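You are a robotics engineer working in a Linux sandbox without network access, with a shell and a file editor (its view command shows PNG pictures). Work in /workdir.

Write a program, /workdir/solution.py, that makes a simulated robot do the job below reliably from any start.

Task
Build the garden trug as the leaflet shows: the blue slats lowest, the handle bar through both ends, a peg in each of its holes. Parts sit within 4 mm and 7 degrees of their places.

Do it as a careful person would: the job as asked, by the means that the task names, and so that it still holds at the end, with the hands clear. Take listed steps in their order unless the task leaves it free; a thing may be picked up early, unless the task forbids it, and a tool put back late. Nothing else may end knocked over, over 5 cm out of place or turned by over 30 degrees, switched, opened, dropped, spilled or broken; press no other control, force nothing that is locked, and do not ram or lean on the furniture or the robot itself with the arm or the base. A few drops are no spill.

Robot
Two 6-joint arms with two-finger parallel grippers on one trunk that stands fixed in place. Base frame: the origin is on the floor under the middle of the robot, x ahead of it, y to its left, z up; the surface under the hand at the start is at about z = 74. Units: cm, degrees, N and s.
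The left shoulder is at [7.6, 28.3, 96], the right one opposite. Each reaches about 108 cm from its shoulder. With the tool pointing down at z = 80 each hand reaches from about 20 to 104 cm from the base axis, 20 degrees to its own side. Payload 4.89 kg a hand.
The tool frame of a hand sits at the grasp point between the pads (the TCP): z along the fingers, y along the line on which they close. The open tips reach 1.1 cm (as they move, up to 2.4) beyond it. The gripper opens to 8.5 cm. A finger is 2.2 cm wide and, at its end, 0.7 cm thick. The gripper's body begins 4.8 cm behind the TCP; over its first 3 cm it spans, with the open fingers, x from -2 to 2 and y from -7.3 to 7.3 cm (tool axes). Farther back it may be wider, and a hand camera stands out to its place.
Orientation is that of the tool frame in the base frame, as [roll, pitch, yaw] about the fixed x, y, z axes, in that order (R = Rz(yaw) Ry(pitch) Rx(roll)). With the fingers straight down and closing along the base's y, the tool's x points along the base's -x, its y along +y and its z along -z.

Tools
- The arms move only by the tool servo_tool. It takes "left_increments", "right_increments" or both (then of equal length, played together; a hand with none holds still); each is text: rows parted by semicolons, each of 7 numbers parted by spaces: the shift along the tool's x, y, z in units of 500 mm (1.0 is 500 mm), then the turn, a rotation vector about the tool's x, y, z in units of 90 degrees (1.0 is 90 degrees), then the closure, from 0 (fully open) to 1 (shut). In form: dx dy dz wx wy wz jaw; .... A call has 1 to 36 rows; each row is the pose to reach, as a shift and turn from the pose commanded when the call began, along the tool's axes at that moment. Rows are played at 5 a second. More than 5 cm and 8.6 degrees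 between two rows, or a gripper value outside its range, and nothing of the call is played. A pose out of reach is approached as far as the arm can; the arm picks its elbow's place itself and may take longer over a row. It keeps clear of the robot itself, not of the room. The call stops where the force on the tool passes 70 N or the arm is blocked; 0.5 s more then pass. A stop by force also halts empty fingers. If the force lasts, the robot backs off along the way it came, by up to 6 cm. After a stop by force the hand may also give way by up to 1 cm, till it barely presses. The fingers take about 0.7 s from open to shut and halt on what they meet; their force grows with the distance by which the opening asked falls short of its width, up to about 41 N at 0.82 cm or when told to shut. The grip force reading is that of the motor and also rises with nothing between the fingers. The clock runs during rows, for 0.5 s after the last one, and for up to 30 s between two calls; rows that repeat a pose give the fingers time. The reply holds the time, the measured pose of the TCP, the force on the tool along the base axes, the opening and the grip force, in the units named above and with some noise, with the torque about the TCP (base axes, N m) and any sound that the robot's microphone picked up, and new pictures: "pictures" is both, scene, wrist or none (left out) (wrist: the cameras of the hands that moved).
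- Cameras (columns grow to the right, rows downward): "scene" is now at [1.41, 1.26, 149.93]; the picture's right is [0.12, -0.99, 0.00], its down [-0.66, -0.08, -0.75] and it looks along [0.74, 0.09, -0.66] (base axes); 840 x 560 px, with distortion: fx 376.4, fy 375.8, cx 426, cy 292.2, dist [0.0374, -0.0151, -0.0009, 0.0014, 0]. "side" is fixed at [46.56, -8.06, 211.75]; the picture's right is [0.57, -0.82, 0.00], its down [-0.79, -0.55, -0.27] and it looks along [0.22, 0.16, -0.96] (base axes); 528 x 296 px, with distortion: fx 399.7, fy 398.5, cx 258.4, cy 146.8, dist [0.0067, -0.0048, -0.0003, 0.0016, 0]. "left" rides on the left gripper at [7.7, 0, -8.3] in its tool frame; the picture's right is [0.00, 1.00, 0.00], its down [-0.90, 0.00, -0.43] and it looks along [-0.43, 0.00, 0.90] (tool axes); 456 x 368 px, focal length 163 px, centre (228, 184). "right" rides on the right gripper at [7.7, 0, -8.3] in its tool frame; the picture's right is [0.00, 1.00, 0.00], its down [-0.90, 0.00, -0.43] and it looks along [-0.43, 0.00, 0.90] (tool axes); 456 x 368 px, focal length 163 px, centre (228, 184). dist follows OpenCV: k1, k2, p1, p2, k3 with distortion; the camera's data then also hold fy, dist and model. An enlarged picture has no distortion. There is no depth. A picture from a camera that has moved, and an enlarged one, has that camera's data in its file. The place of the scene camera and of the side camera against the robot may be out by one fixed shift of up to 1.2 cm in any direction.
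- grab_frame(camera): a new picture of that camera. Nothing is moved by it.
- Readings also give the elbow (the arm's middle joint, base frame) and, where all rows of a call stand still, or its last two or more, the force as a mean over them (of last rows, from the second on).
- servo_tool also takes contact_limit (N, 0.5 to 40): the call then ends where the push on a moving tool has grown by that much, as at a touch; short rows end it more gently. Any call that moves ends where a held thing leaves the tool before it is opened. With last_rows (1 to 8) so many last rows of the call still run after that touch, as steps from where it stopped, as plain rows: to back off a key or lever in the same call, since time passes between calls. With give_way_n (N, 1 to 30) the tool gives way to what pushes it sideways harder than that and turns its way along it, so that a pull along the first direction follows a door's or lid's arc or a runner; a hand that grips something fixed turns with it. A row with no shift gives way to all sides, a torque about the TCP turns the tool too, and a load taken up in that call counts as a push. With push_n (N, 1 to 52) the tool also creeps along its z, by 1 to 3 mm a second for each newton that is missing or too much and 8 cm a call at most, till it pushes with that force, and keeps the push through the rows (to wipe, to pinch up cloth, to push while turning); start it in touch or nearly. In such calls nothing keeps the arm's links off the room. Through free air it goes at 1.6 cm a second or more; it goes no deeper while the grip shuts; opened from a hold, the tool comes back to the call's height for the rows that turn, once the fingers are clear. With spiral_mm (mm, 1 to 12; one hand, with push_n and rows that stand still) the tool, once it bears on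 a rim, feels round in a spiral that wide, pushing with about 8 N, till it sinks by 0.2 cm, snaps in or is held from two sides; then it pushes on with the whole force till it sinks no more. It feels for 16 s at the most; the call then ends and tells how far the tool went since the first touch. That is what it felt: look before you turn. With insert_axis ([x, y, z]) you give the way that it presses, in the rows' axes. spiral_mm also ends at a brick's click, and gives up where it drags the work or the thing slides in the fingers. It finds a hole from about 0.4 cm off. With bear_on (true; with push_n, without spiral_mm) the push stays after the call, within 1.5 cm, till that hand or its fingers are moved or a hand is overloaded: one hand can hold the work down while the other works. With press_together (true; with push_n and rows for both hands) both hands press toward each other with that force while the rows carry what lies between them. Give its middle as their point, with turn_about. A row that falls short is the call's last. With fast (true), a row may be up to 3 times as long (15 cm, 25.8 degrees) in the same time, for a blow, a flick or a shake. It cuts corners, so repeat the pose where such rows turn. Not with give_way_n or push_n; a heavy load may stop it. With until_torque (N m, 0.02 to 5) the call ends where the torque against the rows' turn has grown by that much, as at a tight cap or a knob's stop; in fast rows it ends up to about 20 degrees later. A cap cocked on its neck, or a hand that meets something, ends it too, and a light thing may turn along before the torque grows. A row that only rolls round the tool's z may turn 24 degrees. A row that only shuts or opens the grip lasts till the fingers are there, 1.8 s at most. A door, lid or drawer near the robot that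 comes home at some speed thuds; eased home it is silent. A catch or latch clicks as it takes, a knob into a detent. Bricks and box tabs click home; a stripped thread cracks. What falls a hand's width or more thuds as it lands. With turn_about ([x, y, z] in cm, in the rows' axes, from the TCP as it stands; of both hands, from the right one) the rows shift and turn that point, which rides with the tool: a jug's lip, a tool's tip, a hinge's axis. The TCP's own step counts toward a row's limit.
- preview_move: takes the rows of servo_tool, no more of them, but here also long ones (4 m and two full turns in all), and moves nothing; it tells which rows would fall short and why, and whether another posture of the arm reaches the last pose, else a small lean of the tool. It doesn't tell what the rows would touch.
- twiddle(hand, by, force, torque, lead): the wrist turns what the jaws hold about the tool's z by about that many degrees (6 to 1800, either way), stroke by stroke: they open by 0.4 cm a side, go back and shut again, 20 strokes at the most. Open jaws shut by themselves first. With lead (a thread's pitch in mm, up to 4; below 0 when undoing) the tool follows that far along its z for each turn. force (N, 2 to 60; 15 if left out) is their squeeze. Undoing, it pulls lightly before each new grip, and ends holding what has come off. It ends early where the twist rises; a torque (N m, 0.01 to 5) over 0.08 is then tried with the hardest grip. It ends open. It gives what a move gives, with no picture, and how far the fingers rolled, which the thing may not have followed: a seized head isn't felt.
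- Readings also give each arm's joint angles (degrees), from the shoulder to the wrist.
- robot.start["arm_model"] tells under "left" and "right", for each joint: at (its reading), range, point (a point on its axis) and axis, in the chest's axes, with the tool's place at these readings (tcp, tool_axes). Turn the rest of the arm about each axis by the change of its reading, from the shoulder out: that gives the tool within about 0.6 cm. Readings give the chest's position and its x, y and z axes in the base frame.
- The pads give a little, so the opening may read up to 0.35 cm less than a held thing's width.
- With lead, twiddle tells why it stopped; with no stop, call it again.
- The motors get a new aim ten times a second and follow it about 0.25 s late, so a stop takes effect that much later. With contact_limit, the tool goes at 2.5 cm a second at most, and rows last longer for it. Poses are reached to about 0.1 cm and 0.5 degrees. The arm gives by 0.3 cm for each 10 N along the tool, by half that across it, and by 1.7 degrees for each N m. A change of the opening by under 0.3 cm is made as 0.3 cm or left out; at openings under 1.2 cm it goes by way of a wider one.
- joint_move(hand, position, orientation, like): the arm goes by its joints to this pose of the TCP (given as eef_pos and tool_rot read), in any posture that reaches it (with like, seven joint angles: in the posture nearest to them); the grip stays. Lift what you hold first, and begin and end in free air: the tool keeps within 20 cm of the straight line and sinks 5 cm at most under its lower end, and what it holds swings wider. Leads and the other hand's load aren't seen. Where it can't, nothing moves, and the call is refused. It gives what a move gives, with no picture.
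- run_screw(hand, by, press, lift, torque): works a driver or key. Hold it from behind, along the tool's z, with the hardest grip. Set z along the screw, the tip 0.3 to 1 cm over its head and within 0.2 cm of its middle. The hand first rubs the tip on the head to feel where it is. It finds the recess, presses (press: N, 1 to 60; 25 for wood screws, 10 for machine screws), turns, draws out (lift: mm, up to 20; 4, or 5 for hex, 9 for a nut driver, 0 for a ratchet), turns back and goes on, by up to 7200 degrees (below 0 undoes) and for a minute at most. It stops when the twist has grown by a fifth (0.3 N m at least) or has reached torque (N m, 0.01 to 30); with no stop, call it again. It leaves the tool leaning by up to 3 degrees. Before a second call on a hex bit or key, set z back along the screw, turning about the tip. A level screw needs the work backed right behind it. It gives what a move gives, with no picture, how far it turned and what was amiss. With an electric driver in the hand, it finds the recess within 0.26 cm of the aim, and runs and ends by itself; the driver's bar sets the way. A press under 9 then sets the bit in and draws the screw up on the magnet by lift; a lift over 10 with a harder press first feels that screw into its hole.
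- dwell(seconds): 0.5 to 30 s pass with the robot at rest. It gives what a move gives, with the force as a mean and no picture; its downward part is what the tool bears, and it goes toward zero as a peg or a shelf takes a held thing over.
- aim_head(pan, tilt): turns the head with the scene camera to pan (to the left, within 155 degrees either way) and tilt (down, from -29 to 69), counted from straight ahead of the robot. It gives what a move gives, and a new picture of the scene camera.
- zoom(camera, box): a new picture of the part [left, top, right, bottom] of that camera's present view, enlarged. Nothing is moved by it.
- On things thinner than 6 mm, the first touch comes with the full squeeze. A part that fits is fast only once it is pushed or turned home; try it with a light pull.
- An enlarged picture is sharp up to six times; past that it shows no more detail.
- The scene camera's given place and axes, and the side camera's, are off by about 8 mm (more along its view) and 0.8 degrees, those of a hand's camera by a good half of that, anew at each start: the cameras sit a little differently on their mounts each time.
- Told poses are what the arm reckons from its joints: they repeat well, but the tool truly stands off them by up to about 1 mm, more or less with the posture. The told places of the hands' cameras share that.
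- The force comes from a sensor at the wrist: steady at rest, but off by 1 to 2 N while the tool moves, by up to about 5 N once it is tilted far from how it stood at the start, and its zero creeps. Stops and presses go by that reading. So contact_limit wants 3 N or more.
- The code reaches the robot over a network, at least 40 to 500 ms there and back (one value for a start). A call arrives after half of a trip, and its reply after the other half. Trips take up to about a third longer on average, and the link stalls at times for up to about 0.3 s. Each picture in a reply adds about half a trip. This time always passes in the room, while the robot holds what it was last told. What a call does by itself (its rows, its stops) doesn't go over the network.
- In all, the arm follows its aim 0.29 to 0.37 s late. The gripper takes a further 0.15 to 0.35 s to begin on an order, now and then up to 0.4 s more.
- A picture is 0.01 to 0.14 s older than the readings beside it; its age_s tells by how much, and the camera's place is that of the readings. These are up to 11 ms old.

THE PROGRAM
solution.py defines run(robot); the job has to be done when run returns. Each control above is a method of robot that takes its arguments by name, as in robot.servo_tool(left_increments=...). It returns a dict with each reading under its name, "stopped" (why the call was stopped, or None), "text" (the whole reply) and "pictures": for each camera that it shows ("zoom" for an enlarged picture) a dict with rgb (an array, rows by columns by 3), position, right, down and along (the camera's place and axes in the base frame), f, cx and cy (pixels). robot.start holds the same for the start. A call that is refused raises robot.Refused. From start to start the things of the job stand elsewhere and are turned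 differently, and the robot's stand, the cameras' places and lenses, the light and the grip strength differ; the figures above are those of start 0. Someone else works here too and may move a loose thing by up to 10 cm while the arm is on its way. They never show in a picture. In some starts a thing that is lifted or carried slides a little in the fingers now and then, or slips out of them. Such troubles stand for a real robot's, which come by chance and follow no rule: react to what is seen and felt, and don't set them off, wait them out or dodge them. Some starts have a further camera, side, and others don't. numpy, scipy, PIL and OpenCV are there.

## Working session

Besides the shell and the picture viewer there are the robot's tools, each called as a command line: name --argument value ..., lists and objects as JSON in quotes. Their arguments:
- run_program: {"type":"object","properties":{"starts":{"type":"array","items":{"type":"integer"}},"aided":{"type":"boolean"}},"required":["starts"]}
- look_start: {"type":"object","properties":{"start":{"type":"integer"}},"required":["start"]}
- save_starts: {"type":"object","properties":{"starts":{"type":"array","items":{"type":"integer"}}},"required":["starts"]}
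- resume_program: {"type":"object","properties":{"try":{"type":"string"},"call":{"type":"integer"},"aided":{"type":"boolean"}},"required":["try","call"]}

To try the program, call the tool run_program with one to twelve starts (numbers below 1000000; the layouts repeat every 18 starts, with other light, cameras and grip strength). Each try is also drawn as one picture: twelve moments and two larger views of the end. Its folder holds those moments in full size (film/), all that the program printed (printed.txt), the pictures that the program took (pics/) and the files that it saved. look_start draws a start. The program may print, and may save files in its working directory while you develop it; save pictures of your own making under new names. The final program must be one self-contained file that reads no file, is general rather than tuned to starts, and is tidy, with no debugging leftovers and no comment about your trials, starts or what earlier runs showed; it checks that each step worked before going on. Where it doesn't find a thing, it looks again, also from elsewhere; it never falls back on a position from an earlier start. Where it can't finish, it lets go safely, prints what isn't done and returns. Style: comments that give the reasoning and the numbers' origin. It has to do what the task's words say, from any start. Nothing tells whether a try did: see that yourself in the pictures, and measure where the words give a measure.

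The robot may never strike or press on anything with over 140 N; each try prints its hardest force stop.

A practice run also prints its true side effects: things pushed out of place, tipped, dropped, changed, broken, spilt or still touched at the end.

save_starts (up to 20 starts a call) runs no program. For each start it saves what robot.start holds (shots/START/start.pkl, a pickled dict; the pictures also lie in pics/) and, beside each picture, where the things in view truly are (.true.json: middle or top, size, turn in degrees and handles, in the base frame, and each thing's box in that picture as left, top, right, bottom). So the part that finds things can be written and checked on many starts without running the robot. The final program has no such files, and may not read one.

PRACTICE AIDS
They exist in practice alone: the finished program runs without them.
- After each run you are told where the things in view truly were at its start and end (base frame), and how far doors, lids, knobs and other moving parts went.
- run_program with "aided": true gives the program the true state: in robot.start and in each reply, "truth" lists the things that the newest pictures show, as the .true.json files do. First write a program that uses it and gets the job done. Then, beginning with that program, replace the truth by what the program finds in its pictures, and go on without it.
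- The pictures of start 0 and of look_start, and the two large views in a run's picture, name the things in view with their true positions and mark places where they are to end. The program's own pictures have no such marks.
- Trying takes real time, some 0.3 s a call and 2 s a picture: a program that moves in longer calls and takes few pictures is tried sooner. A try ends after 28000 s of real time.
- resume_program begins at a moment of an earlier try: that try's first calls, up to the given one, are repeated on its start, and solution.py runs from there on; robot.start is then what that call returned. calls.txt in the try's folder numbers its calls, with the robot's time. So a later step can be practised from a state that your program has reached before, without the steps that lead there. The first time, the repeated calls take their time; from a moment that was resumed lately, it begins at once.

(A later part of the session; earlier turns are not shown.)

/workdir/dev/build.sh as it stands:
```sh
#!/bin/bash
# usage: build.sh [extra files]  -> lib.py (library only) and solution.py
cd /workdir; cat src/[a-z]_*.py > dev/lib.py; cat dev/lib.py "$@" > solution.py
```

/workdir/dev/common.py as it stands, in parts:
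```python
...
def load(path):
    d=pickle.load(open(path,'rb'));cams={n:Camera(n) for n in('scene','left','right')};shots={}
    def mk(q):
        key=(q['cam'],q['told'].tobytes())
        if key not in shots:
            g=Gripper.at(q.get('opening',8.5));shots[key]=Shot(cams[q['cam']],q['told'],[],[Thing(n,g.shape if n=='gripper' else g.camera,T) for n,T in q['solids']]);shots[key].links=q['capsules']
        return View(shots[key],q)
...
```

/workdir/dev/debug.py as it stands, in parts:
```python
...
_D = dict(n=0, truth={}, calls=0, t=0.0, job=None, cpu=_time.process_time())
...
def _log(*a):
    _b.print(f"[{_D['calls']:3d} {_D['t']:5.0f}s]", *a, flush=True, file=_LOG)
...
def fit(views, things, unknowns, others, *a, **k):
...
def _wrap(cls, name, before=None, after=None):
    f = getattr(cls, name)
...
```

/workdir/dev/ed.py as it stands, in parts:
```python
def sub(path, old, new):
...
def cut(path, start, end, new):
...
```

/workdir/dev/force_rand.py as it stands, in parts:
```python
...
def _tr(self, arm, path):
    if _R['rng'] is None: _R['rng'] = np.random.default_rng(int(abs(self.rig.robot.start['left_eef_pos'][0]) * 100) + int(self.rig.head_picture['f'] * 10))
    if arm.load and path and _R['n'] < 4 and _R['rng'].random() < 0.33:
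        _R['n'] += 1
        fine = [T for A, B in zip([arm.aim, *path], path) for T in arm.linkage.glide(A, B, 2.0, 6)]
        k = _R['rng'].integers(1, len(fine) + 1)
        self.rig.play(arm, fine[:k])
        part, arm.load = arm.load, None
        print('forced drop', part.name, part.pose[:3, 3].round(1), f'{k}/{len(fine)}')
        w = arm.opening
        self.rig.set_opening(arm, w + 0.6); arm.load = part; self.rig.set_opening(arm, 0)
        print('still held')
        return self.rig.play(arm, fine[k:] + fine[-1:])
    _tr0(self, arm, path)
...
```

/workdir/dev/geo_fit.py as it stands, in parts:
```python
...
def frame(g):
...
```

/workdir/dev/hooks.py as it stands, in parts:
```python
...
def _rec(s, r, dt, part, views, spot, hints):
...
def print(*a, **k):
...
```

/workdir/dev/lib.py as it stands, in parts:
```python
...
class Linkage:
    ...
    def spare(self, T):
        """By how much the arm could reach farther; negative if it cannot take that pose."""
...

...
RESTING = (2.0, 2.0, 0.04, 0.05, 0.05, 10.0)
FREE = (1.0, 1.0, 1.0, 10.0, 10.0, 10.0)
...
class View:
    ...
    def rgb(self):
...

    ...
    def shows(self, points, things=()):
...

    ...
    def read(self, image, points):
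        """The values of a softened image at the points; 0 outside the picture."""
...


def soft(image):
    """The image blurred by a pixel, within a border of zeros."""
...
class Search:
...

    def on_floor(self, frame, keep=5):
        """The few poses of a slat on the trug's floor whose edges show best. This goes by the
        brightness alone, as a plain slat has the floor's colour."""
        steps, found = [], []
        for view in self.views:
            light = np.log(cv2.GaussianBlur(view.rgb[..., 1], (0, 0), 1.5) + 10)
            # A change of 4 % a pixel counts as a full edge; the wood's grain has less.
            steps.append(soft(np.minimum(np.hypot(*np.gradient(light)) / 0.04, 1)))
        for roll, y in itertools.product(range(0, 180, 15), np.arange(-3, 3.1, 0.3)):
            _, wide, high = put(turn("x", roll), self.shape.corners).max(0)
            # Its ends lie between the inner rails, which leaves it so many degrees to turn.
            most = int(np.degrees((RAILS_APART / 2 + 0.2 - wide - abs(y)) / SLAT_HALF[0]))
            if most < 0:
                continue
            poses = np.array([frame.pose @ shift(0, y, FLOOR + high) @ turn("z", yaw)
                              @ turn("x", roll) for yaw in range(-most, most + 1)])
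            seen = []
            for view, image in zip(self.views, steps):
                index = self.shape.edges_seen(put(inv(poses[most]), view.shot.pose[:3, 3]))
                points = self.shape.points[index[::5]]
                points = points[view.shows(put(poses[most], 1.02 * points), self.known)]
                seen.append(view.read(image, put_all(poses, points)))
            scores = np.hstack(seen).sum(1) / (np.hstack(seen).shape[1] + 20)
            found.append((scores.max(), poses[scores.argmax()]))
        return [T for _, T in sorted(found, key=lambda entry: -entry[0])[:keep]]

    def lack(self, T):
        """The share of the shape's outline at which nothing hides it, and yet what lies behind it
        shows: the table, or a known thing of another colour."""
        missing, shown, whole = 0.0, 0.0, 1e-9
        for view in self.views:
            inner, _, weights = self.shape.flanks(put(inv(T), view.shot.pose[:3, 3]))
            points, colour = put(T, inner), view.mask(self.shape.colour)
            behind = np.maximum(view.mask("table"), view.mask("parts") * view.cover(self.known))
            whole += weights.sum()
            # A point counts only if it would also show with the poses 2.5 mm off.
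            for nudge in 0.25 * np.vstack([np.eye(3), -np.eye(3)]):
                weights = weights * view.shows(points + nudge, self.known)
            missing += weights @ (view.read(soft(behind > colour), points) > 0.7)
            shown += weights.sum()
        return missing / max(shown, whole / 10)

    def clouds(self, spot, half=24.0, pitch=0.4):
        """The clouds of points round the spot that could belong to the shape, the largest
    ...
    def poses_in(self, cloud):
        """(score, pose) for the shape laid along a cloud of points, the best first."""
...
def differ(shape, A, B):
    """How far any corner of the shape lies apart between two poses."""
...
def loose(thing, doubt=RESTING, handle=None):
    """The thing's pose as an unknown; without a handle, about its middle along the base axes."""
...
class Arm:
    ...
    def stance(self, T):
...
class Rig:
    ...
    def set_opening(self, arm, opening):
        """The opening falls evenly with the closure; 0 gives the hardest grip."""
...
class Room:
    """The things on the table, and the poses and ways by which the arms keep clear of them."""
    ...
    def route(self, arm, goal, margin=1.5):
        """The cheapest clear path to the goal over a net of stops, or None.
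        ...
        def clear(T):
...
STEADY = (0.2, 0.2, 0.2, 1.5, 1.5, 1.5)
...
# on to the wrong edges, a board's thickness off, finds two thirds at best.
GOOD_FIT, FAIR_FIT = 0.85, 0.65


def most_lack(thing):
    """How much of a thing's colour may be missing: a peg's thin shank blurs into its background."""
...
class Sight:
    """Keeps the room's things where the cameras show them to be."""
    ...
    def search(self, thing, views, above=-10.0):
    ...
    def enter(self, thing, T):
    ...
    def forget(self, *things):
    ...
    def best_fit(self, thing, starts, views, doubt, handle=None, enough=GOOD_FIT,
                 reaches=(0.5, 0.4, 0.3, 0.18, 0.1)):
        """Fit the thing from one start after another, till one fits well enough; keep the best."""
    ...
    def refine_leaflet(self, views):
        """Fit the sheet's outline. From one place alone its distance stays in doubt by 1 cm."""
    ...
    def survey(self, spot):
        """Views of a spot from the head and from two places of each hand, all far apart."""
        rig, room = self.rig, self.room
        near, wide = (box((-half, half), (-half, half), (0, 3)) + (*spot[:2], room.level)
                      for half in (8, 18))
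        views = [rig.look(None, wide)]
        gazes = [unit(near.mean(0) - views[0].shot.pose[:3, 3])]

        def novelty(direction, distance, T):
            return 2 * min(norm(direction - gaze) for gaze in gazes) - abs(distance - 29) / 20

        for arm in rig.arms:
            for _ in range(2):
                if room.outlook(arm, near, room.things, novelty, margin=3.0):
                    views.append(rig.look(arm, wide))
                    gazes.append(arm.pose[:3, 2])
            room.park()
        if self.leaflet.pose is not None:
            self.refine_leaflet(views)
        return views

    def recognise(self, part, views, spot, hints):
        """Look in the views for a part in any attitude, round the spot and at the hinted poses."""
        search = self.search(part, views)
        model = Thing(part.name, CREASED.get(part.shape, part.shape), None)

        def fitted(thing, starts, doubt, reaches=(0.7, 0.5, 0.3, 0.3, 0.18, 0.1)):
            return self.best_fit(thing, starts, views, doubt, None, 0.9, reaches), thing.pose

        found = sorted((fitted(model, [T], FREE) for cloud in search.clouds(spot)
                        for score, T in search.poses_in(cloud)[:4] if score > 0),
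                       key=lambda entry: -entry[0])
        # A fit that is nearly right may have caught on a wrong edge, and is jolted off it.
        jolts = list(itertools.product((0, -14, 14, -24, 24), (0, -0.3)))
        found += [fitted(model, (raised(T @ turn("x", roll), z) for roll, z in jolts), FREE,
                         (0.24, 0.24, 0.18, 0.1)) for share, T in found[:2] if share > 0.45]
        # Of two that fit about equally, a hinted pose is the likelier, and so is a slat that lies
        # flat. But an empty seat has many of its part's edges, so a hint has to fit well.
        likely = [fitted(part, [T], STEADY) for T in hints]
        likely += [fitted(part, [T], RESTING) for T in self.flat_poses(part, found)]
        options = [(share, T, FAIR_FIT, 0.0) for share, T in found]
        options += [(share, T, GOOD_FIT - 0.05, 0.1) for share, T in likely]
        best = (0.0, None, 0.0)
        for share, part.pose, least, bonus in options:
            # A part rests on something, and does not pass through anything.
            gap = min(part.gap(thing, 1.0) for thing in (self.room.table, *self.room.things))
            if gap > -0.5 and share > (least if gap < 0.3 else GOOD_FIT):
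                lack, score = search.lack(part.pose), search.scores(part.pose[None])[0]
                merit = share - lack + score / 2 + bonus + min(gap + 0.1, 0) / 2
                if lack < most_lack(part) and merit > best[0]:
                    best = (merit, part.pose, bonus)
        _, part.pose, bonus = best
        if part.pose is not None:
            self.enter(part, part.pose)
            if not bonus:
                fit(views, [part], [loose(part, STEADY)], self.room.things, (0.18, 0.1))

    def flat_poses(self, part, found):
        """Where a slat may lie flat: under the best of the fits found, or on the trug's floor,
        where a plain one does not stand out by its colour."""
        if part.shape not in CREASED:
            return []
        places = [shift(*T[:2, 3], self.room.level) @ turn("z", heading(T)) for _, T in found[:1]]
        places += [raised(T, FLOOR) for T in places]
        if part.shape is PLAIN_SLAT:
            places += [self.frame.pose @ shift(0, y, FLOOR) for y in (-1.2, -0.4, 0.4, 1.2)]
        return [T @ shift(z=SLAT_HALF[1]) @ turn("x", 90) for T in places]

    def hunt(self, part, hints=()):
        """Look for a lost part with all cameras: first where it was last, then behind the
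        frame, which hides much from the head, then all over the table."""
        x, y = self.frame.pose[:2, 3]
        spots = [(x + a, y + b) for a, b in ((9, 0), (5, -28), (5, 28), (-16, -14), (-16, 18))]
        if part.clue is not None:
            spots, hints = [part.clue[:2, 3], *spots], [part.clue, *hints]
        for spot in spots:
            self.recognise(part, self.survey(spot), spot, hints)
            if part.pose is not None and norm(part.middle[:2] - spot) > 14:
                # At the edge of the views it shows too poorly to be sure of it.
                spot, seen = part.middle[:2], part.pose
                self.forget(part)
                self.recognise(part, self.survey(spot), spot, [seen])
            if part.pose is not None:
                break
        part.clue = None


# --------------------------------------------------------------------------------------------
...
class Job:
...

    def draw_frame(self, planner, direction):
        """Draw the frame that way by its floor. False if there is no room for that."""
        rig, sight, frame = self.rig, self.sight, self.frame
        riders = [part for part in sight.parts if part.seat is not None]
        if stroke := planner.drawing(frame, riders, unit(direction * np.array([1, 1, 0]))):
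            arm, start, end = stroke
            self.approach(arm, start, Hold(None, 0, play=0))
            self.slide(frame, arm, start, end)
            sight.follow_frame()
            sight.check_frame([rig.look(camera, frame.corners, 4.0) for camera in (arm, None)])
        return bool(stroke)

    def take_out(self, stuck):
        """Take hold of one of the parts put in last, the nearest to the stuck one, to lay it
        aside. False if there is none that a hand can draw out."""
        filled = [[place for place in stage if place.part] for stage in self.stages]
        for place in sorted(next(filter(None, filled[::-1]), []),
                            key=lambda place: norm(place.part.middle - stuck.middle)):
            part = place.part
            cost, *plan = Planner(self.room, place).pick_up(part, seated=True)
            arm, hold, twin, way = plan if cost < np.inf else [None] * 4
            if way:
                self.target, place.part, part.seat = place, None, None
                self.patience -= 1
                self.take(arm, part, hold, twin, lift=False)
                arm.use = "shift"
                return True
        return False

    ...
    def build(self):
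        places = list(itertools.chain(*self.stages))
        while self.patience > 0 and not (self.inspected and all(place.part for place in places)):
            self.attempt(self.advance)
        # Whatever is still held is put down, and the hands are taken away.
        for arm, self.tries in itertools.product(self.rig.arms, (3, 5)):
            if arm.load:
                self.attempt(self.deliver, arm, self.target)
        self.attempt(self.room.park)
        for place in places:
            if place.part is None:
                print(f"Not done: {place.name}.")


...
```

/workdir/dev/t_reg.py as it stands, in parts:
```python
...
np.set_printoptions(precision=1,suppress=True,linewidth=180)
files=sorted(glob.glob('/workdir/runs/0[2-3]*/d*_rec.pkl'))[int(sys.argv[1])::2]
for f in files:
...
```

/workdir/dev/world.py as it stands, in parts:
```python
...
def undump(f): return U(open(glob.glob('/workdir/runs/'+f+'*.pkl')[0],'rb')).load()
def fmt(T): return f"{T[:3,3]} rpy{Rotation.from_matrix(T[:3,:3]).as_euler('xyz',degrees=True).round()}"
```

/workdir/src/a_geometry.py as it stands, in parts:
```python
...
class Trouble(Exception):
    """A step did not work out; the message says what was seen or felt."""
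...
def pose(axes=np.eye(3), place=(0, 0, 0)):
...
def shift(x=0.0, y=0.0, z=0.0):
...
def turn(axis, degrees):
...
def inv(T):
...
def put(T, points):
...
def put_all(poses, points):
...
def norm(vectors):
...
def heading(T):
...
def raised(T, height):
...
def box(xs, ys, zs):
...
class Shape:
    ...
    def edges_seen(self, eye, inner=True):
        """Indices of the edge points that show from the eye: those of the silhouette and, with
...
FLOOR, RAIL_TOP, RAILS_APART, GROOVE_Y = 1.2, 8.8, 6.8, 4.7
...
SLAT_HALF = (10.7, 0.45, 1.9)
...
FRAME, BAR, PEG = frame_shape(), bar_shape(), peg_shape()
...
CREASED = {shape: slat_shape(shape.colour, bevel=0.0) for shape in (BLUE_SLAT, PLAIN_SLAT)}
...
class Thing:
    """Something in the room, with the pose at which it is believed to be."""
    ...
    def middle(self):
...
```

```bash
cd /workdir/dev; cat > e36.py <<'EOF'
from ed import *
cut('c','    def on_floor(self','    def lack(self','''    def on_floor(self, frame):
        """The few poses of a slat on the trug's floor whose edges show best. This goes by the
        brightness alone, as a plain slat has the floor's colour."""
        steps, found = [], []
        for view in self.views:
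            light = np.log(cv2.GaussianBlur(view.rgb[..., 1], (0, 0), 1.5) + 10)
            # A change of 4 % a pixel counts as a full edge; the wood's grain has less.
            steps.append(soft(np.minimum(np.hypot(*np.gradient(light)) / 0.04, 1)))
        for roll in range(-60, 91, 15):
            # It stands or lies anywhere between the inner rails, or else it leans against them.
            _, wide, high = put(turn("x", roll), self.shape.corners).max(0)
            play = RAILS_APART / 2 - wide
            for y in [-np.sign(roll) * play] if roll % 90 else np.linspace(-play, play, 21):
                most = int(np.degrees((play - abs(y)) / SLAT_HALF[0]))
                poses = np.array([frame.pose @ shift(0, y, FLOOR + high) @ turn("z", yaw)
                                  @ turn("x", roll) for yaw in range(-most, most + 1)])
                seen = []
                for view, image in zip(self.views, steps):
                    index = self.shape.edges_seen(put(inv(poses[most]), view.shot.pose[:3, 3]))
                    points = self.shape.points[index[::5]]
                    points = points[view.shows(put(poses[most], 1.02 * points), self.known)]
                    seen.append(view.read(image, put_all(poses, points)))
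                scores = np.hstack(seen).sum(1) / (np.hstack(seen).shape[1] + 20)
                found.append((scores.max(), poses[scores.argmax()]))
        return [T for _, T in sorted(found, key=lambda entry: -entry[0])[:6]]

''')
sub('f','''GOOD_FIT, FAIR_FIT = 0.85, 0.65
''','''GOOD_FIT, FAIR_FIT = 0.85, 0.65
# Farther than this from the spot that the cameras aim at, a part shows too poorly to be sure of.
IN_SIGHT = 14.0
''')
sub('f','''        # Of two that fit about equally, a hinted pose is the likelier, and so is a slat that lies
        # flat. But an empty seat has many of its part's edges, so a hint has to fit well.
        likely = [fitted(part, [T], STEADY) for T in hints]
        likely += [fitted(part, [T], RESTING) for T in self.flat_poses(part, found)]
        options = [(share, T, FAIR_FIT, 0.0) for share, T in found]
        options += [(share, T, GOOD_FIT - 0.05, 0.1) for share, T in likely]
''','''        options = [(share, T, FAIR_FIT, 0.0) for share, T in found]
        # Of two that fit about equally, a hinted pose is the likelier, and so is a slat at rest.
        # But an empty seat has many of its part's edges, so a hint has to fit well.
        options += [(*fitted(part, [T], STEADY), GOOD_FIT - 0.05, 0.1) for T in hints]
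        if part.shape in CREASED:
            flat = [shift(*T[:2, 3], self.room.level + SLAT_HALF[1]) @ turn("z", heading(T))
                    @ turn("x", 90) for _, T in found[:1]]
            options += [(*fitted(part, [T], RESTING), GOOD_FIT - 0.05, 0.1) for T in flat]
            if norm(self.frame.middle[:2] - spot) < IN_SIGHT:
                options += [(*fitted(part, [T], RESTING, (0.3, 0.3, 0.18, 0.1)), GOOD_FIT - 0.1, 0.1)
                            for T in search.on_floor(self.frame)]
''')
sub('f','''                merit = share - lack + score / 2 + bonus + min(gap + 0.1, 0) / 2
''','''                merit = share - lack + score / 2 + bonus + min(gap + 0.1, 0) / 2
                merit /= 1 if norm(part.middle[:2] - spot) < IN_SIGHT else 2
''')
cut('f','    def flat_poses(','    def hunt(','')
cut('f','''        for spot in spots:
            self.recognise(''',None,'''        for spot in spots:
            guesses = hints
            for _ in range(2):
                self.recognise(part, self.survey(spot), spot, guesses)
                if part.pose is None or norm(part.middle[:2] - spot) < IN_SIGHT:
                    break
                spot, guesses = part.middle[:2], [part.pose]
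                self.forget(part)
            if part.pose is not None:
                break
        part.clue = None
''')
sub('f','''        near, wide = (box((-half, half), (-half, half), (0, 3)) + (*spot[:2], room.level)
                      for half in (8, 18))
''','''        near, wide = (box((-half, 0, half), (-half, 0, half), (0.5, 3)) + (*spot[:2], room.level)
                      for half in (8, 18))
''')
EOF
python3 e36.py; ./build.sh; sed -i 's#runs/0\[2-3\]\*/d#runs/0[2-3]*/d#' t_reg.py; cat > t_reg2.py <<'EOF'
from world import *
import re
np.set_printoptions(precision=1,suppress=True,linewidth=180)
files=sorted(glob.glob('/workdir/runs/0[1-3]*/d*_rec.pkl'))[::-1][int(sys.argv[1])::2]
b0=Sight.best_fit;S=[]
def bf(self,thing,starts,views,doubt,*a,**k):
    r=b0(self,thing,starts,views,doubt,*a,**k)
    if len(a)>2 and a[2]==(0.3,0.3,0.18,0.1): S.append(round(r,2))
    return r
Sight.best_fit=bf
for f in files:
    run,name=f.split('/')[-2:];call=int(name[1:5])
    line=[l for l in open(f'/workdir/runs/{run}/log.txt') if 'RECOGNISE' in l and int(l[1:].split()[0])==call]
    if not line or 'slat' not in line[0] or run.startswith('028'): continue
    try: d=undump(f'{run}/{name[:-4]}')
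    except Exception as e: continue
    job=d['job'];s=job.sight;part=d['part']
    if norm(s.frame.middle[:2]-d['spot'])>=14: continue
    if s.leaflet.pose is not None and run<'031': s.refine_leaflet(d['views'])
    S.clear()
    hints=[T for T in d['hints'] if not (abs(T[2,1])>0.9999 and abs(T[2,3]-job.room.level-1.65)<0.1)]
    s.recognise(part,d['views'],d['spot'],hints)
    m=re.search(r'\] \[([^\]]*)\] rpy\[([^\]]*)\]',line[0].split('RECOGNISE')[1])
    old=None if not m else pose(Rotation.from_euler('xyz',[float(x) for x in m[2].split()],degrees=True).as_matrix(),[float(x) for x in m[1].split()])
    same=(old is None and part.pose is None) or (old is not None and part.pose is not None and differ(part.shape,old,part.pose)<0.25)
    print(run,name,part.name,'floor',max(S),'same' if same else 'DIFF '+str(old is not None and fmt(old)),'->',part.pose is not None and fmt(inv(s.frame.pose)@part.pose),flush=True)
EOF
(timeout 560 python3 t_reg2.py 0 > ../tmp/r0.txt 2>&1 &); timeout 560 python3 t_reg2.py 1 > ../tmp/r1.txt 2>&1; sleep 3; sort -r ../tmp/r0.txt ../tmp/r1.txt | sed 's/_rec.pkl//' | cut -c1-150
```

```text
033_start8 d0450 plain slat floor 0.85 DIFF False -> [0.  0.6 3.1] rpy[-0. -0. -0.]
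033_start8 d0403 plain slat floor 0.93 DIFF False -> [0.1 0.7 3.1] rpy[-0. -0. -0.]
033_start8 d0381 plain slat floor 0.87 DIFF False -> [0.  0.7 3.1] rpy[-0. -0. -0.]
033_start8 d0370 plain slat floor 0.9 DIFF False -> [0.  0.7 3.1] rpy[-0. -0. -0.]
033_start8 d0338 plain slat floor 0.91 DIFF [ 76.1 -16.2  74.4] rpy[ 90.   0. -90.] -> [0.  0.7 3.1] rpy[-0. -0. -0.]
033_start8 d0305 plain slat floor 0.9 DIFF False -> [0.  0.6 3.1] rpy[-0. -0. -0.]
033_start8 d0281 plain slat floor 0.87 DIFF False -> [0.  0.6 3.1] rpy[-0. -0. -0.]
033_start8 d0270 plain slat floor 0.89 DIFF False -> [0.  0.6 3.1] rpy[-0. -0. -0.]
033_start8 d0236 plain slat floor 0.94 DIFF [ 75.8 -16.2  74.4] rpy[90.  0. 88.] -> [0.1 0.7 3.1] rpy[ 0. -0. -0.]
033_start8 d0203 plain slat floor 0.89 DIFF False -> [0.  0.6 3.1] rpy[-0. -0. -0.]
033_start8 d0179 plain slat floor 0.88 DIFF False -> [0.  0.6 3.1] rpy[-0. -0. -0.]
033_start8 d0168 plain slat floor 0.87 DIFF False -> [0.1 0.6 3.1] rpy[ 0. -0. -0.]
033_start7 d0446 plain slat floor 0.96 DIFF False -> [0.  0.9 3.1] rpy[ 0. -0. -0.]
033_start7 d0435 plain slat floor 0.72 same -> False
033_start7 d0403 plain slat floor 0.7 same -> [-22.8 -12.1  11.3] rpy[-135.  -75.  -11.]
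033_start7 d0380 plain slat floor 0.95 DIFF False -> [0.  0.9 3.1] rpy[ 0. -0. -0.]
033_start7 d0333 plain slat floor 0.77 DIFF False -> [0.  0.9 3.1] rpy[ 0.  0. -0.]
033_start7 d0310 plain slat floor 0.94 DIFF False -> [-0.   0.9  3.1] rpy[ 0. -0. -0.]
033_start7 d0263 plain slat floor 0.7 same -> False
033_start7 d0240 plain slat floor 0.94 DIFF False -> [-0.1  0.9  3.1] rpy[ 0. -0. -0.]
033_start7 d0209 plain slat floor 0.7 same -> [-21.4  -8.4  15.1] rpy[ 71. -61.  42.]
033_start7 d0186 plain slat floor 0.92 DIFF False -> [-0.   0.9  3.1] rpy[ 0. -0. -0.]
033_start7 d0175 plain slat floor 0.84 DIFF False -> [-0.   0.9  3.1] rpy[ 0. -0. -0.]
033_start6 d0176 plain slat floor 0.44 same -> [  2.4 -11.3   0.4] rpy[90. -0. -1.]
033_start5 d0456 plain slat floor 0.88 DIFF False -> [0.  1.6 3.1] rpy[-0.  0.  0.]
033_start5 d0432 plain slat floor 0.91 DIFF False -> [0.  1.6 3.1] rpy[-0. -0.  0.]
033_start5 d0381 plain slat floor 0.87 DIFF False -> [0.  1.6 3.1] rpy[-0.  0.  0.]
033_start5 d0357 plain slat floor 0.87 DIFF False -> [0.  1.6 3.1] rpy[-0.  0.  0.]
033_start5 d0306 plain slat floor 0.85 DIFF False -> [-0.1  1.6  3.1] rpy[-0.  0.  0.]
033_start5 d0282 plain slat floor 0.9 DIFF False -> [0.  1.6 3.1] rpy[-0.  0.  0.]
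033_start5 d0231 plain slat floor 0.9 DIFF False -> [-0.   1.6  3.1] rpy[0. 0. 0.]
033_start5 d0207 plain slat floor 0.89 DIFF False -> [-0.   1.5  3.1] rpy[-0. -0.  0.]
033_start5 d0196 plain slat floor 0.8 DIFF False -> [-0.2  1.6  3.1] rpy[ 0. -0.  0.]
033_start3 d0443 plain slat floor 0.84 DIFF False -> [-0.   0.1  3.1] rpy[ 0.  0. -0.]
033_start3 d0417 plain slat floor 0.87 DIFF False -> [-0.   0.   3.1] rpy[ 0.  0. -0.]
033_start3 d0371 plain slat floor 0.83 DIFF False -> [-0.   0.1  3.1] rpy[-0.  0. -0.]
033_start3 d0311 plain slat floor 0.82 DIFF False -> [-0.   0.1  3.1] rpy[ 0.  0. -0.]
033_start3 d0251 plain slat floor 0.83 DIFF False -> [-0.   0.1  3.1] rpy[-0.  0. -0.]
033_start3 d0149 plain slat floor 0.84 DIFF False -> [-0.   0.1  3.1] rpy[ 0.  0. -0.]
033_start3 d0137 plain slat floor 0.92 DIFF False -> [-0.   0.1  3.1] rpy[-0.  0. -0.]
032_start40 d0121 blue slat floor 0.51 same -> [0.  5.5 9.9] rpy[150.   0.  -0.]
032_start39 d0096 blue slat floor 0.53 same -> [-4.5 10.1  2. ] rpy[   1.    0. -180.]
032_start16 d0209 plain slat floor 0.47 same -> [-6.8 -7.2  6.2] rpy[  8. -24.  79.]
032_start14 d0348 plain slat floor 0.84 DIFF [86.7 22.  75.5] rpy[85. -0. 76.] -> [-0.  -0.2  1.6] rpy[90.  0. -2.]
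032_start14 d0334 plain slat floor 0.86 DIFF [86.6 22.  75.4] rpy[84. -0. 76.] -> [-0.1 -0.2  1.6] rpy[90. -1. -2.]
032_start14 d0311 plain slat floor 0.87 DIFF [87.3 21.7 75.7] rpy[92. -1. 79.] -> [-0.1 -0.9  1.7] rpy[90. -0.  0.]
032_start13 d0295 plain slat floor 0.56 same -> [-23.3  15.1   0.4] rpy[90. -0.  7.]
032_start13 d0140 blue slat floor 0.48 same -> [ 0.3 11.5  1.9] rpy[106.  -5.  20.]
032_start13 d0109 blue slat floor 0.59 same -> [-6.2 11.8  2. ] rpy[12. -0.  0.]
032_start11 d0097 blue slat floor 0.69 same -> [ 0.7 10.8  0.4] rpy[90.  0. 11.]
031_start118 d0042 blue slat floor 0.31 same -> [  3.3 -11.    0.4] rpy[ 90.   0. 168.]
030_start116 d0090 blue slat floor 0.4 same -> [ 1.3 -7.1  1.5] rpy[ 78.  -3. 164.]
030_start116 d0053 blue slat floor 0.31 same -> [ 2.1 -6.9  1.6] rpy[ 78.  -4. 164.]
022_start22 d0237 blue slat floor 0.38 same -> [-4.1  8.9  1.9] rpy[-179.    0.   -0.]
022_start22 d0192 blue slat floor 0.53 same -> [9.2 9.8 0.4] rpy[90.  0. 10.]
022_start22 d0171 blue slat floor 0.43 same -> [ 0.5 12.2  1.8] rpy[94.  7. 13.]
022_start22 d0141 blue slat floor 0.37 same -> [-3.5  7.9  1.1] rpy[104.   2. 173.]
022_start22 d0130 blue slat floor 0.35 same -> [-3.7  7.9  1.1] rpy[78. -2. -7.]
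022_start22 d0119 blue slat floor 0.46 same -> False
021_start22 d0174 blue slat floor 0.42 same -> [ 0.  11.1  1.3] rpy[124.   0. 155.]
021_start22 d0144 blue slat floor 0.44 same -> [-3.2  8.1  1.5] rpy[-55.  -0.  -0.]
021_start22 d0132 blue slat floor 0.37 same -> [-3.2  8.1  1.5] rpy[-55.  -0.   0.]
021_start22 d0121 blue slat floor 0.48 same -> False
021_start21 d0099 blue slat floor 0.52 same -> [-3.   9.   1.9] rpy[179.   0.  -0.]
021_start16 d0481 plain slat floor 0.91 DIFF False -> [0.1 0.7 1.6] rpy[90. -0. -2.]
021_start16 d0448 plain slat floor 0.94 DIFF False -> [0.  0.6 1.6] rpy[90. -0. -2.]
021_start16 d0338 plain slat floor 0.41 same -> False
021_start16 d0246 plain slat floor 0.46 same -> False
021_start16 d0234 plain slat floor 0.49 same -> False
021_start15 d0158 blue slat floor 0.35 same -> False
021_start15 d0114 blue slat floor 0.46 same -> [ 0.  -4.7  3.1] rpy[0. 0. 0.]
021_start14 d0471 plain slat floor 0.9 DIFF False -> [-0.1 -0.9  1.6] rpy[90.  0. -0.]
021_start14 d0423 plain slat floor 0.87 DIFF False -> [-0.1 -0.8  1.7] rpy[90. -0.  0.]
021_start14 d0401 plain slat floor 0.89 DIFF False -> [-0.  -0.9  1.6] rpy[90. -0.  0.]
021_start14 d0299 plain slat floor 0.86 DIFF False -> [-0.1 -0.9  1.6] rpy[90. -0. -0.]
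021_start14 d0288 plain slat floor 0.86 DIFF False -> [-0.1 -0.8  1.7] rpy[90. -0.  0.]
021_start13 d0099 blue slat floor 0.63 same -> [-8.1  7.4  2.4] rpy[ 85.  -3. 138.]
021_start11 d0151 blue slat floor 0.67 same -> [-1.2 10.7  0.9] rpy[  77.   -0. -176.]
021_start11 d0096 blue slat floor 0.57 same -> [ 0.6 10.5  0.4] rpy[  90.   -0. -169.]
020_start7 d0140 blue slat floor 0.48 same -> [0.1 4.7 3.1] rpy[-0.  0. -0.]
020_start13 d0265 blue slat floor 0.35 same -> False
020_start13 d0201 blue slat floor 0.33 same -> False
020_start13 d0138 blue slat floor 0.34 same -> False
020_start13 d0098 blue slat floor 0.63 same -> [-7.7  7.4  1.7] rpy[42.  0. -6.]
020_start11 d0377 plain slat floor 0.42 same -> [11.1 -8.3  0.7] rpy[-75.   1. 179.]
020_start11 d0363 plain slat floor 0.45 same -> [11.1 -8.3  0.9] rpy[-75.  -0. 179.]
020_start11 d0339 plain slat floor 0.39 same -> [11.1 -8.3  0.8] rpy[-74.   0. 179.]
020_start11 d0314 plain slat floor 0.43 same -> [11.1 -8.3  0.9] rpy[-72.  -0. 179.]
020_start11 d0290 plain slat floor 0.42 same -> [11.  -8.2  0.9] rpy[-72.   0. 179.]
020_start11 d0265 plain slat floor 0.45 same -> [11.  -8.2  0.9] rpy[-71.   0. 179.]
020_start11 d0240 plain slat floor 0.4 same -> [11.  -8.2  0.9] rpy[-71.   0. 179.]
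020_start11 d0182 plain slat floor 0.54 DIFF [93.5 33.4 74.9] rpy[71. -1. 90.] -> [11.1 -8.3  0.8] rpy[103.  -0. 179.]
020_start10 d0125 blue slat floor 0.29 same -> [-0.8 14.   0.4] rpy[89.  0.  8.]
020_start1 d0263 plain slat floor 0.42 same -> False
019_start8 d0095 blue slat floor 0.42 same -> [5.4 7.4 1.9] rpy[-180.   -0.    5.]
019_start8 d0066 blue slat floor 0.31 same -> [2.4 6.9 1.8] rpy[   0.    0. -180.]
019_start7 d0166 blue slat floor 0.47 same -> [2.5 4.8 1.6] rpy[90. -0. 29.]
019_start7 d0141 blue slat floor 0.44 DIFF [67.5 14.6 75.6] rpy[120.  -4. -73.] -> [1.8 6.4 1.5] rpy[ 101.   -4. -160.]
019_start5 d0377 plain slat floor 0.32 same -> False
019_start5 d0366 plain slat floor 0.4 same -> False
019_start5 d0301 plain slat floor 0.34 same -> False
019_start5 d0290 plain slat floor 0.45 same -> False
019_start5 d0213 plain slat floor 0.33 same -> False
019_start4 d0279 plain slat floor 0.45 same -> [-6.7 10.9  3.9] rpy[180.  -0.  -0.]
019_start2 d0108 blue slat floor 0.54 same -> [-0.   4.8  3.6] rpy[ 0. -3. -0.]
018_start7 d0197 plain slat floor 0.57 same -> [-0.   4.7  6.9] rpy[-1.  0. -0.]
018_start7 d0128 blue slat floor 0.52 same -> [0.  4.6 3.1] rpy[-1.  0.  0.]
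018_start7 d0086 blue slat floor 0.51 same -> [-0.  -4.7  3.1] rpy[-0.  0. -0.]
018_start13 d0180 plain slat floor 0.55 same -> [0.  4.8 7. ] rpy[1. 0. 0.]
018_start13 d0102 blue slat floor 0.59 same -> [0.1 4.8 3.2] rpy[-1.  0.  0.]
018_start11 d0114 blue slat floor 0.43 same -> [ 0.3 -9.5  1.7] rpy[37. -0. -2.]
018_start11 d0068 blue slat floor 0.49 same -> [ 0.3 -9.5  1.8] rpy[38. -0. -1.]
018_start0 d0154 plain slat floor 0.61 same -> [-0.  -4.7  6.9] rpy[ 1.  0. -0.]
018_start0 d0069 blue slat floor 0.5 same -> [-0.1 -4.8  3.1] rpy[ 1.  0. -0.]
017_start75 d0250 plain slat floor 0.49 same -> [-0.   4.8  6.9] rpy[-0. -0.  0.]
017_start75 d0203 plain slat floor 0.47 same -> [ 0.  -4.6  6.9] rpy[   1.    0. -180.]
017_start75 d0152 blue slat floor 0.49 same -> [0.  4.7 3.1] rpy[  -0.    0. -179.]
017_start75 d0109 blue slat floor 0.58 same -> [-2.7  8.9  1.9] rpy[-1. -0. -0.]
017_start75 d0078 blue slat floor 0.51 same -> [-0.  -4.7  3.1] rpy[-0. -0.  0.]
017_start63 d0252 plain slat floor 0.44 same -> [0.1 4.7 6.9] rpy[  0.  -0. 180.]
017_start63 d0192 plain slat floor 0.4 same -> [ 0.  -4.8  6.8] rpy[-0.  0.  0.]
017_start63 d0083 blue slat floor 0.45 same -> [ 0.  -4.7  3.1] rpy[ 0.  0. -0.]
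017_start56 d0214 plain slat floor 0.46 same -> [-0.1  4.8  6.9] rpy[-0. -0.  0.]
017_start56 d0123 blue slat floor 0.41 same -> [0.  4.6 3.1] rpy[-0. -0.  0.]
015_start34 d0360 blue slat floor 0.5 DIFF [86.7 16.6 77.4] rpy[  2.  -1. 104.] -> [-0.  -4.7  3.2] rpy[ 2. -0.  0.]
015_start34 d0329 blue slat floor 0.49 DIFF [85.9 17.7 77.2] rpy[-14.   4. 104.] -> [-0.  -4.6  3.1] rpy[-0. -0.  0.]
013_start22 d0295 plain slat floor 0.6 same -> [0.1 4.8 6.9] rpy[-0.  0. -0.]
011_start9 d0433 blue slat floor 0.42 DIFF [86.2 15.9 77.1] rpy[ 12.  -1. -83.] -> [-0.   4.8  3.1] rpy[ 0. -0. -0.]
011_start9 d0408 blue slat floor 0.46 DIFF False -> [-0.   4.8  3.1] rpy[ 0.  0. -0.]
011_start14 d0079 blue slat floor 0.41 same -> [ 0.  -4.7  3.1] rpy[ 0. -0. -0.]
```

```bash
cd /workdir/dev; cat > e37.py <<'EOF'
from ed import *
cut('f','    def recognise(self','    def hunt(','''    def guesses(self, part, search, spot, hints):
        """Poses that a lost part may have: (share of its edges found, pose, the share that such
        a guess needs, whether the pose is a likely one)."""
        model = Thing(part.name, CREASED.get(part.shape, part.shape), None)

        def fitted(thing, starts, doubt, reaches=(0.7, 0.5, 0.3, 0.3, 0.18, 0.1)):
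            return self.best_fit(thing, starts, search.views, doubt, None, 0.9, reaches), thing.pose

        found = sorted((fitted(model, [T], FREE) for cloud in search.clouds(spot)
                        for score, T in search.poses_in(cloud)[:4] if score > 0),
                       key=lambda entry: -entry[0])
        # A fit that is nearly right may have caught on a wrong edge, and is jolted off it.
        jolts = list(itertools.product((0, -14, 14, -24, 24), (0, -0.3)))
        found += [fitted(model, (raised(T @ turn("x", roll), z) for roll, z in jolts), FREE,
                         (0.24, 0.24, 0.18, 0.1)) for share, T in found[:2] if share > 0.45]
        yield from ((share, T, FAIR_FIT, False) for share, T in found)
        # An empty seat has many of its part's edges, so a hint has to fit well.
        yield from ((*fitted(part, [T], STEADY), 0.8, True) for T in hints)
        if part.shape in CREASED:
            for _, T in found[:1]:
                flat = shift(*T[:2, 3], self.room.level + SLAT_HALF[1]) @ turn("z", heading(T))
                yield *fitted(part, [flat @ turn("x", 90)], RESTING), 0.8, True
            if norm(self.frame.middle[:2] - spot) < IN_SIGHT:
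                for T in search.on_floor(self.frame):
                    yield *fitted(part, [T], RESTING, (0.3, 0.3, 0.18, 0.1)), 0.75, True

    def recognise(self, part, views, spot, hints):
        """Look in the views for a part in any attitude, round the spot and at the hinted poses."""
        search, best = self.search(part, views), (0.0, None, False)
        for share, part.pose, least, likely in self.guesses(part, search, spot, hints):
            # A part rests on something, and does not pass through anything.
            gap = min(part.gap(thing, 1.0) for thing in (self.room.table, *self.room.things))
            if gap > -0.5 and share > (least if gap < 0.3 else GOOD_FIT):
                lack, score = search.lack(part.pose), search.scores(part.pose[None])[0]
                merit = share - lack + score / 2 + 0.1 * likely + min(gap + 0.1, 0) / 2
                merit /= 1 if norm(part.middle[:2] - spot) < IN_SIGHT else 2
                if lack < most_lack(part) and merit > best[0]:
                    best = (merit, part.pose, likely)
        _, part.pose, likely = best
        if part.pose is not None:
            self.enter(part, part.pose)
            if not likely:
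                fit(views, [part], [loose(part, STEADY)], self.room.things, (0.18, 0.1))

''')
EOF
python3 e37.py; ./build.sh; python3 t_rec.py 033_start3/d0137 033_start5/d0196 033_start7/d0175 033_start8/d0168 032_start14/d0348_rec 030_start116/d0090_rec
cat > force_inside.py <<'EOF'
_R = dict(n=0, rng=None)
_tr0 = Room.travel
def _tr(self, arm, path):
    job = _D['job']
    if _R['rng'] is None:
        _R['rng'] = rng = np.random.default_rng(7 + int(abs(self.rig.robot.start['left_eef_pos'][0]) * 100) + int(self.rig.head_picture['f'] * 10))
        _R['what'] = [(3, 'in'), (2, 'in'), (3, 'in'), (1, 'in'), (5, 'behind'), (6, 'behind'), (4, 'in'), (2, 'in')][rng.integers(8)]
    rng, (count, where) = _R['rng'], _R['what']
    if arm.load and path and not _R['n'] and sum(p.seat is not None for p in job.sight.parts) == count:
        peg, F = arm.load.shape is PEG, job.frame.pose
        far = np.sign(F[0, 1])
        for k in range(20):
            local = (rng.uniform(-1.5, 1.5), rng.uniform(-4, 4), rng.uniform(15, 23)) if where == 'in' else (rng.uniform(-6, 6), far * rng.uniform(7.5, 9.5), 14 + k / 2)
            P = arm.aim if peg else path[-1]
            if not peg:
                L = P @ arm.grip
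                P = turn('z', (heading(F) - heading(L) + 90) % 180 - 90 + rng.uniform(-10, 10)) @ P
                if arm.load.shape is BAR: local = (rng.uniform(-8, 8), rng.uniform(-3, 3), 21)
                P = P @ arm.grip @ turn('x', rng.uniform(-20, 20)) @ inv(arm.grip)
            T = shift(*put(F, local) - (P @ arm.grip)[:3, 3]) @ P
            if arm.linkage.spare(T) > 1 and self.gap(arm, arm.stance(T), ()) > 0.5 and (way := self.route(arm, T, 0.5)): break
        else:
            print('no forced drop'); return _tr0(self, arm, path)
        _R['n'] = 1
        _tr0(self, arm, way)
        part, arm.load = arm.load, None
        print('forced drop', count, where, part.name, np.round(local, 1))
        w = arm.opening
        self.rig.set_opening(arm, w + 0.6); arm.load = part; self.rig.set_opening(arm, 0)
        raise Trouble('still held')
    _tr0(self, arm, path)
Room.travel = _tr
_wrap(Job, 'take_out', after=lambda s, r, dt, p: _log('>>>', 'TAKE OUT', r))
_wrap(Job, 'draw_frame', after=lambda s, r, dt, *p: _log('>>>', 'DRAW', r))
EOF
cd ..; dev/build.sh dev/debug.py dev/hooks.py dev/force_inside.py; python3 -c "import solution" && rm -f log.txt; awk 'length>100' src/*.py
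```

```text
033_start3/d0137 [81.81  5.61 77.15] rpy[ -0.   0. 104.] local [-0.04  0.05  3.09] rpy[-0.  0. -0.]
  pick 3.4 ('left', 'fit', 2.7, '[2.   0.   1.99] rpy[180.   0. 180.]')
033_start5/d0196 [77.15 15.69 77.18] rpy[-0. -0. 94.] local [-0.17  1.56  3.13] rpy[ 0. -0.  0.]
  pick 8.6 ('left', 'fit', 1.6, '[-0.    0.    1.99] rpy[180.   0. 180.]')
033_start7/d0175 [73.09 12.5  77.15] rpy[ 0.  0. 87.] local [-0.05  0.9   3.12] rpy[ 0. -0. -0.]
  pick 5.5 ('right', 'fit', 2.7, '[-0.    0.    1.99] rpy[180.   0. 180.]')
033_start8/d0168 [75.28 13.93 77.09] rpy[-0. -0. 73.] local [0.09 0.64 3.11] rpy[ 0. -0. -0.]
  pick 9.0 ('left', 'fit', 1.6, '[-0.    0.    1.99] rpy[180.   0. 180.]')
032_start14/d0348_rec [86.66 22.02 75.57] rpy[90.  0. 76.] local [-0.   -0.22  1.61] rpy[90.  0. -2.]
  pick 27.2 ('left', 'pass', 4.5, '[ 3.5  -1.89  0.  ] rpy[ 90.   0. 180.]')
030_start116/d0090_rec [75.97 13.2  75.51] rpy[  78.   -3. -117.] local [ 1.33 -7.08  1.5 ] rpy[ 78.  -3. 164.]
  pick 13.1 ('left', 'pass', 5.6, '[ 3.5  -1.89  0.  ] rpy[ 90.   0. 180.]')
```

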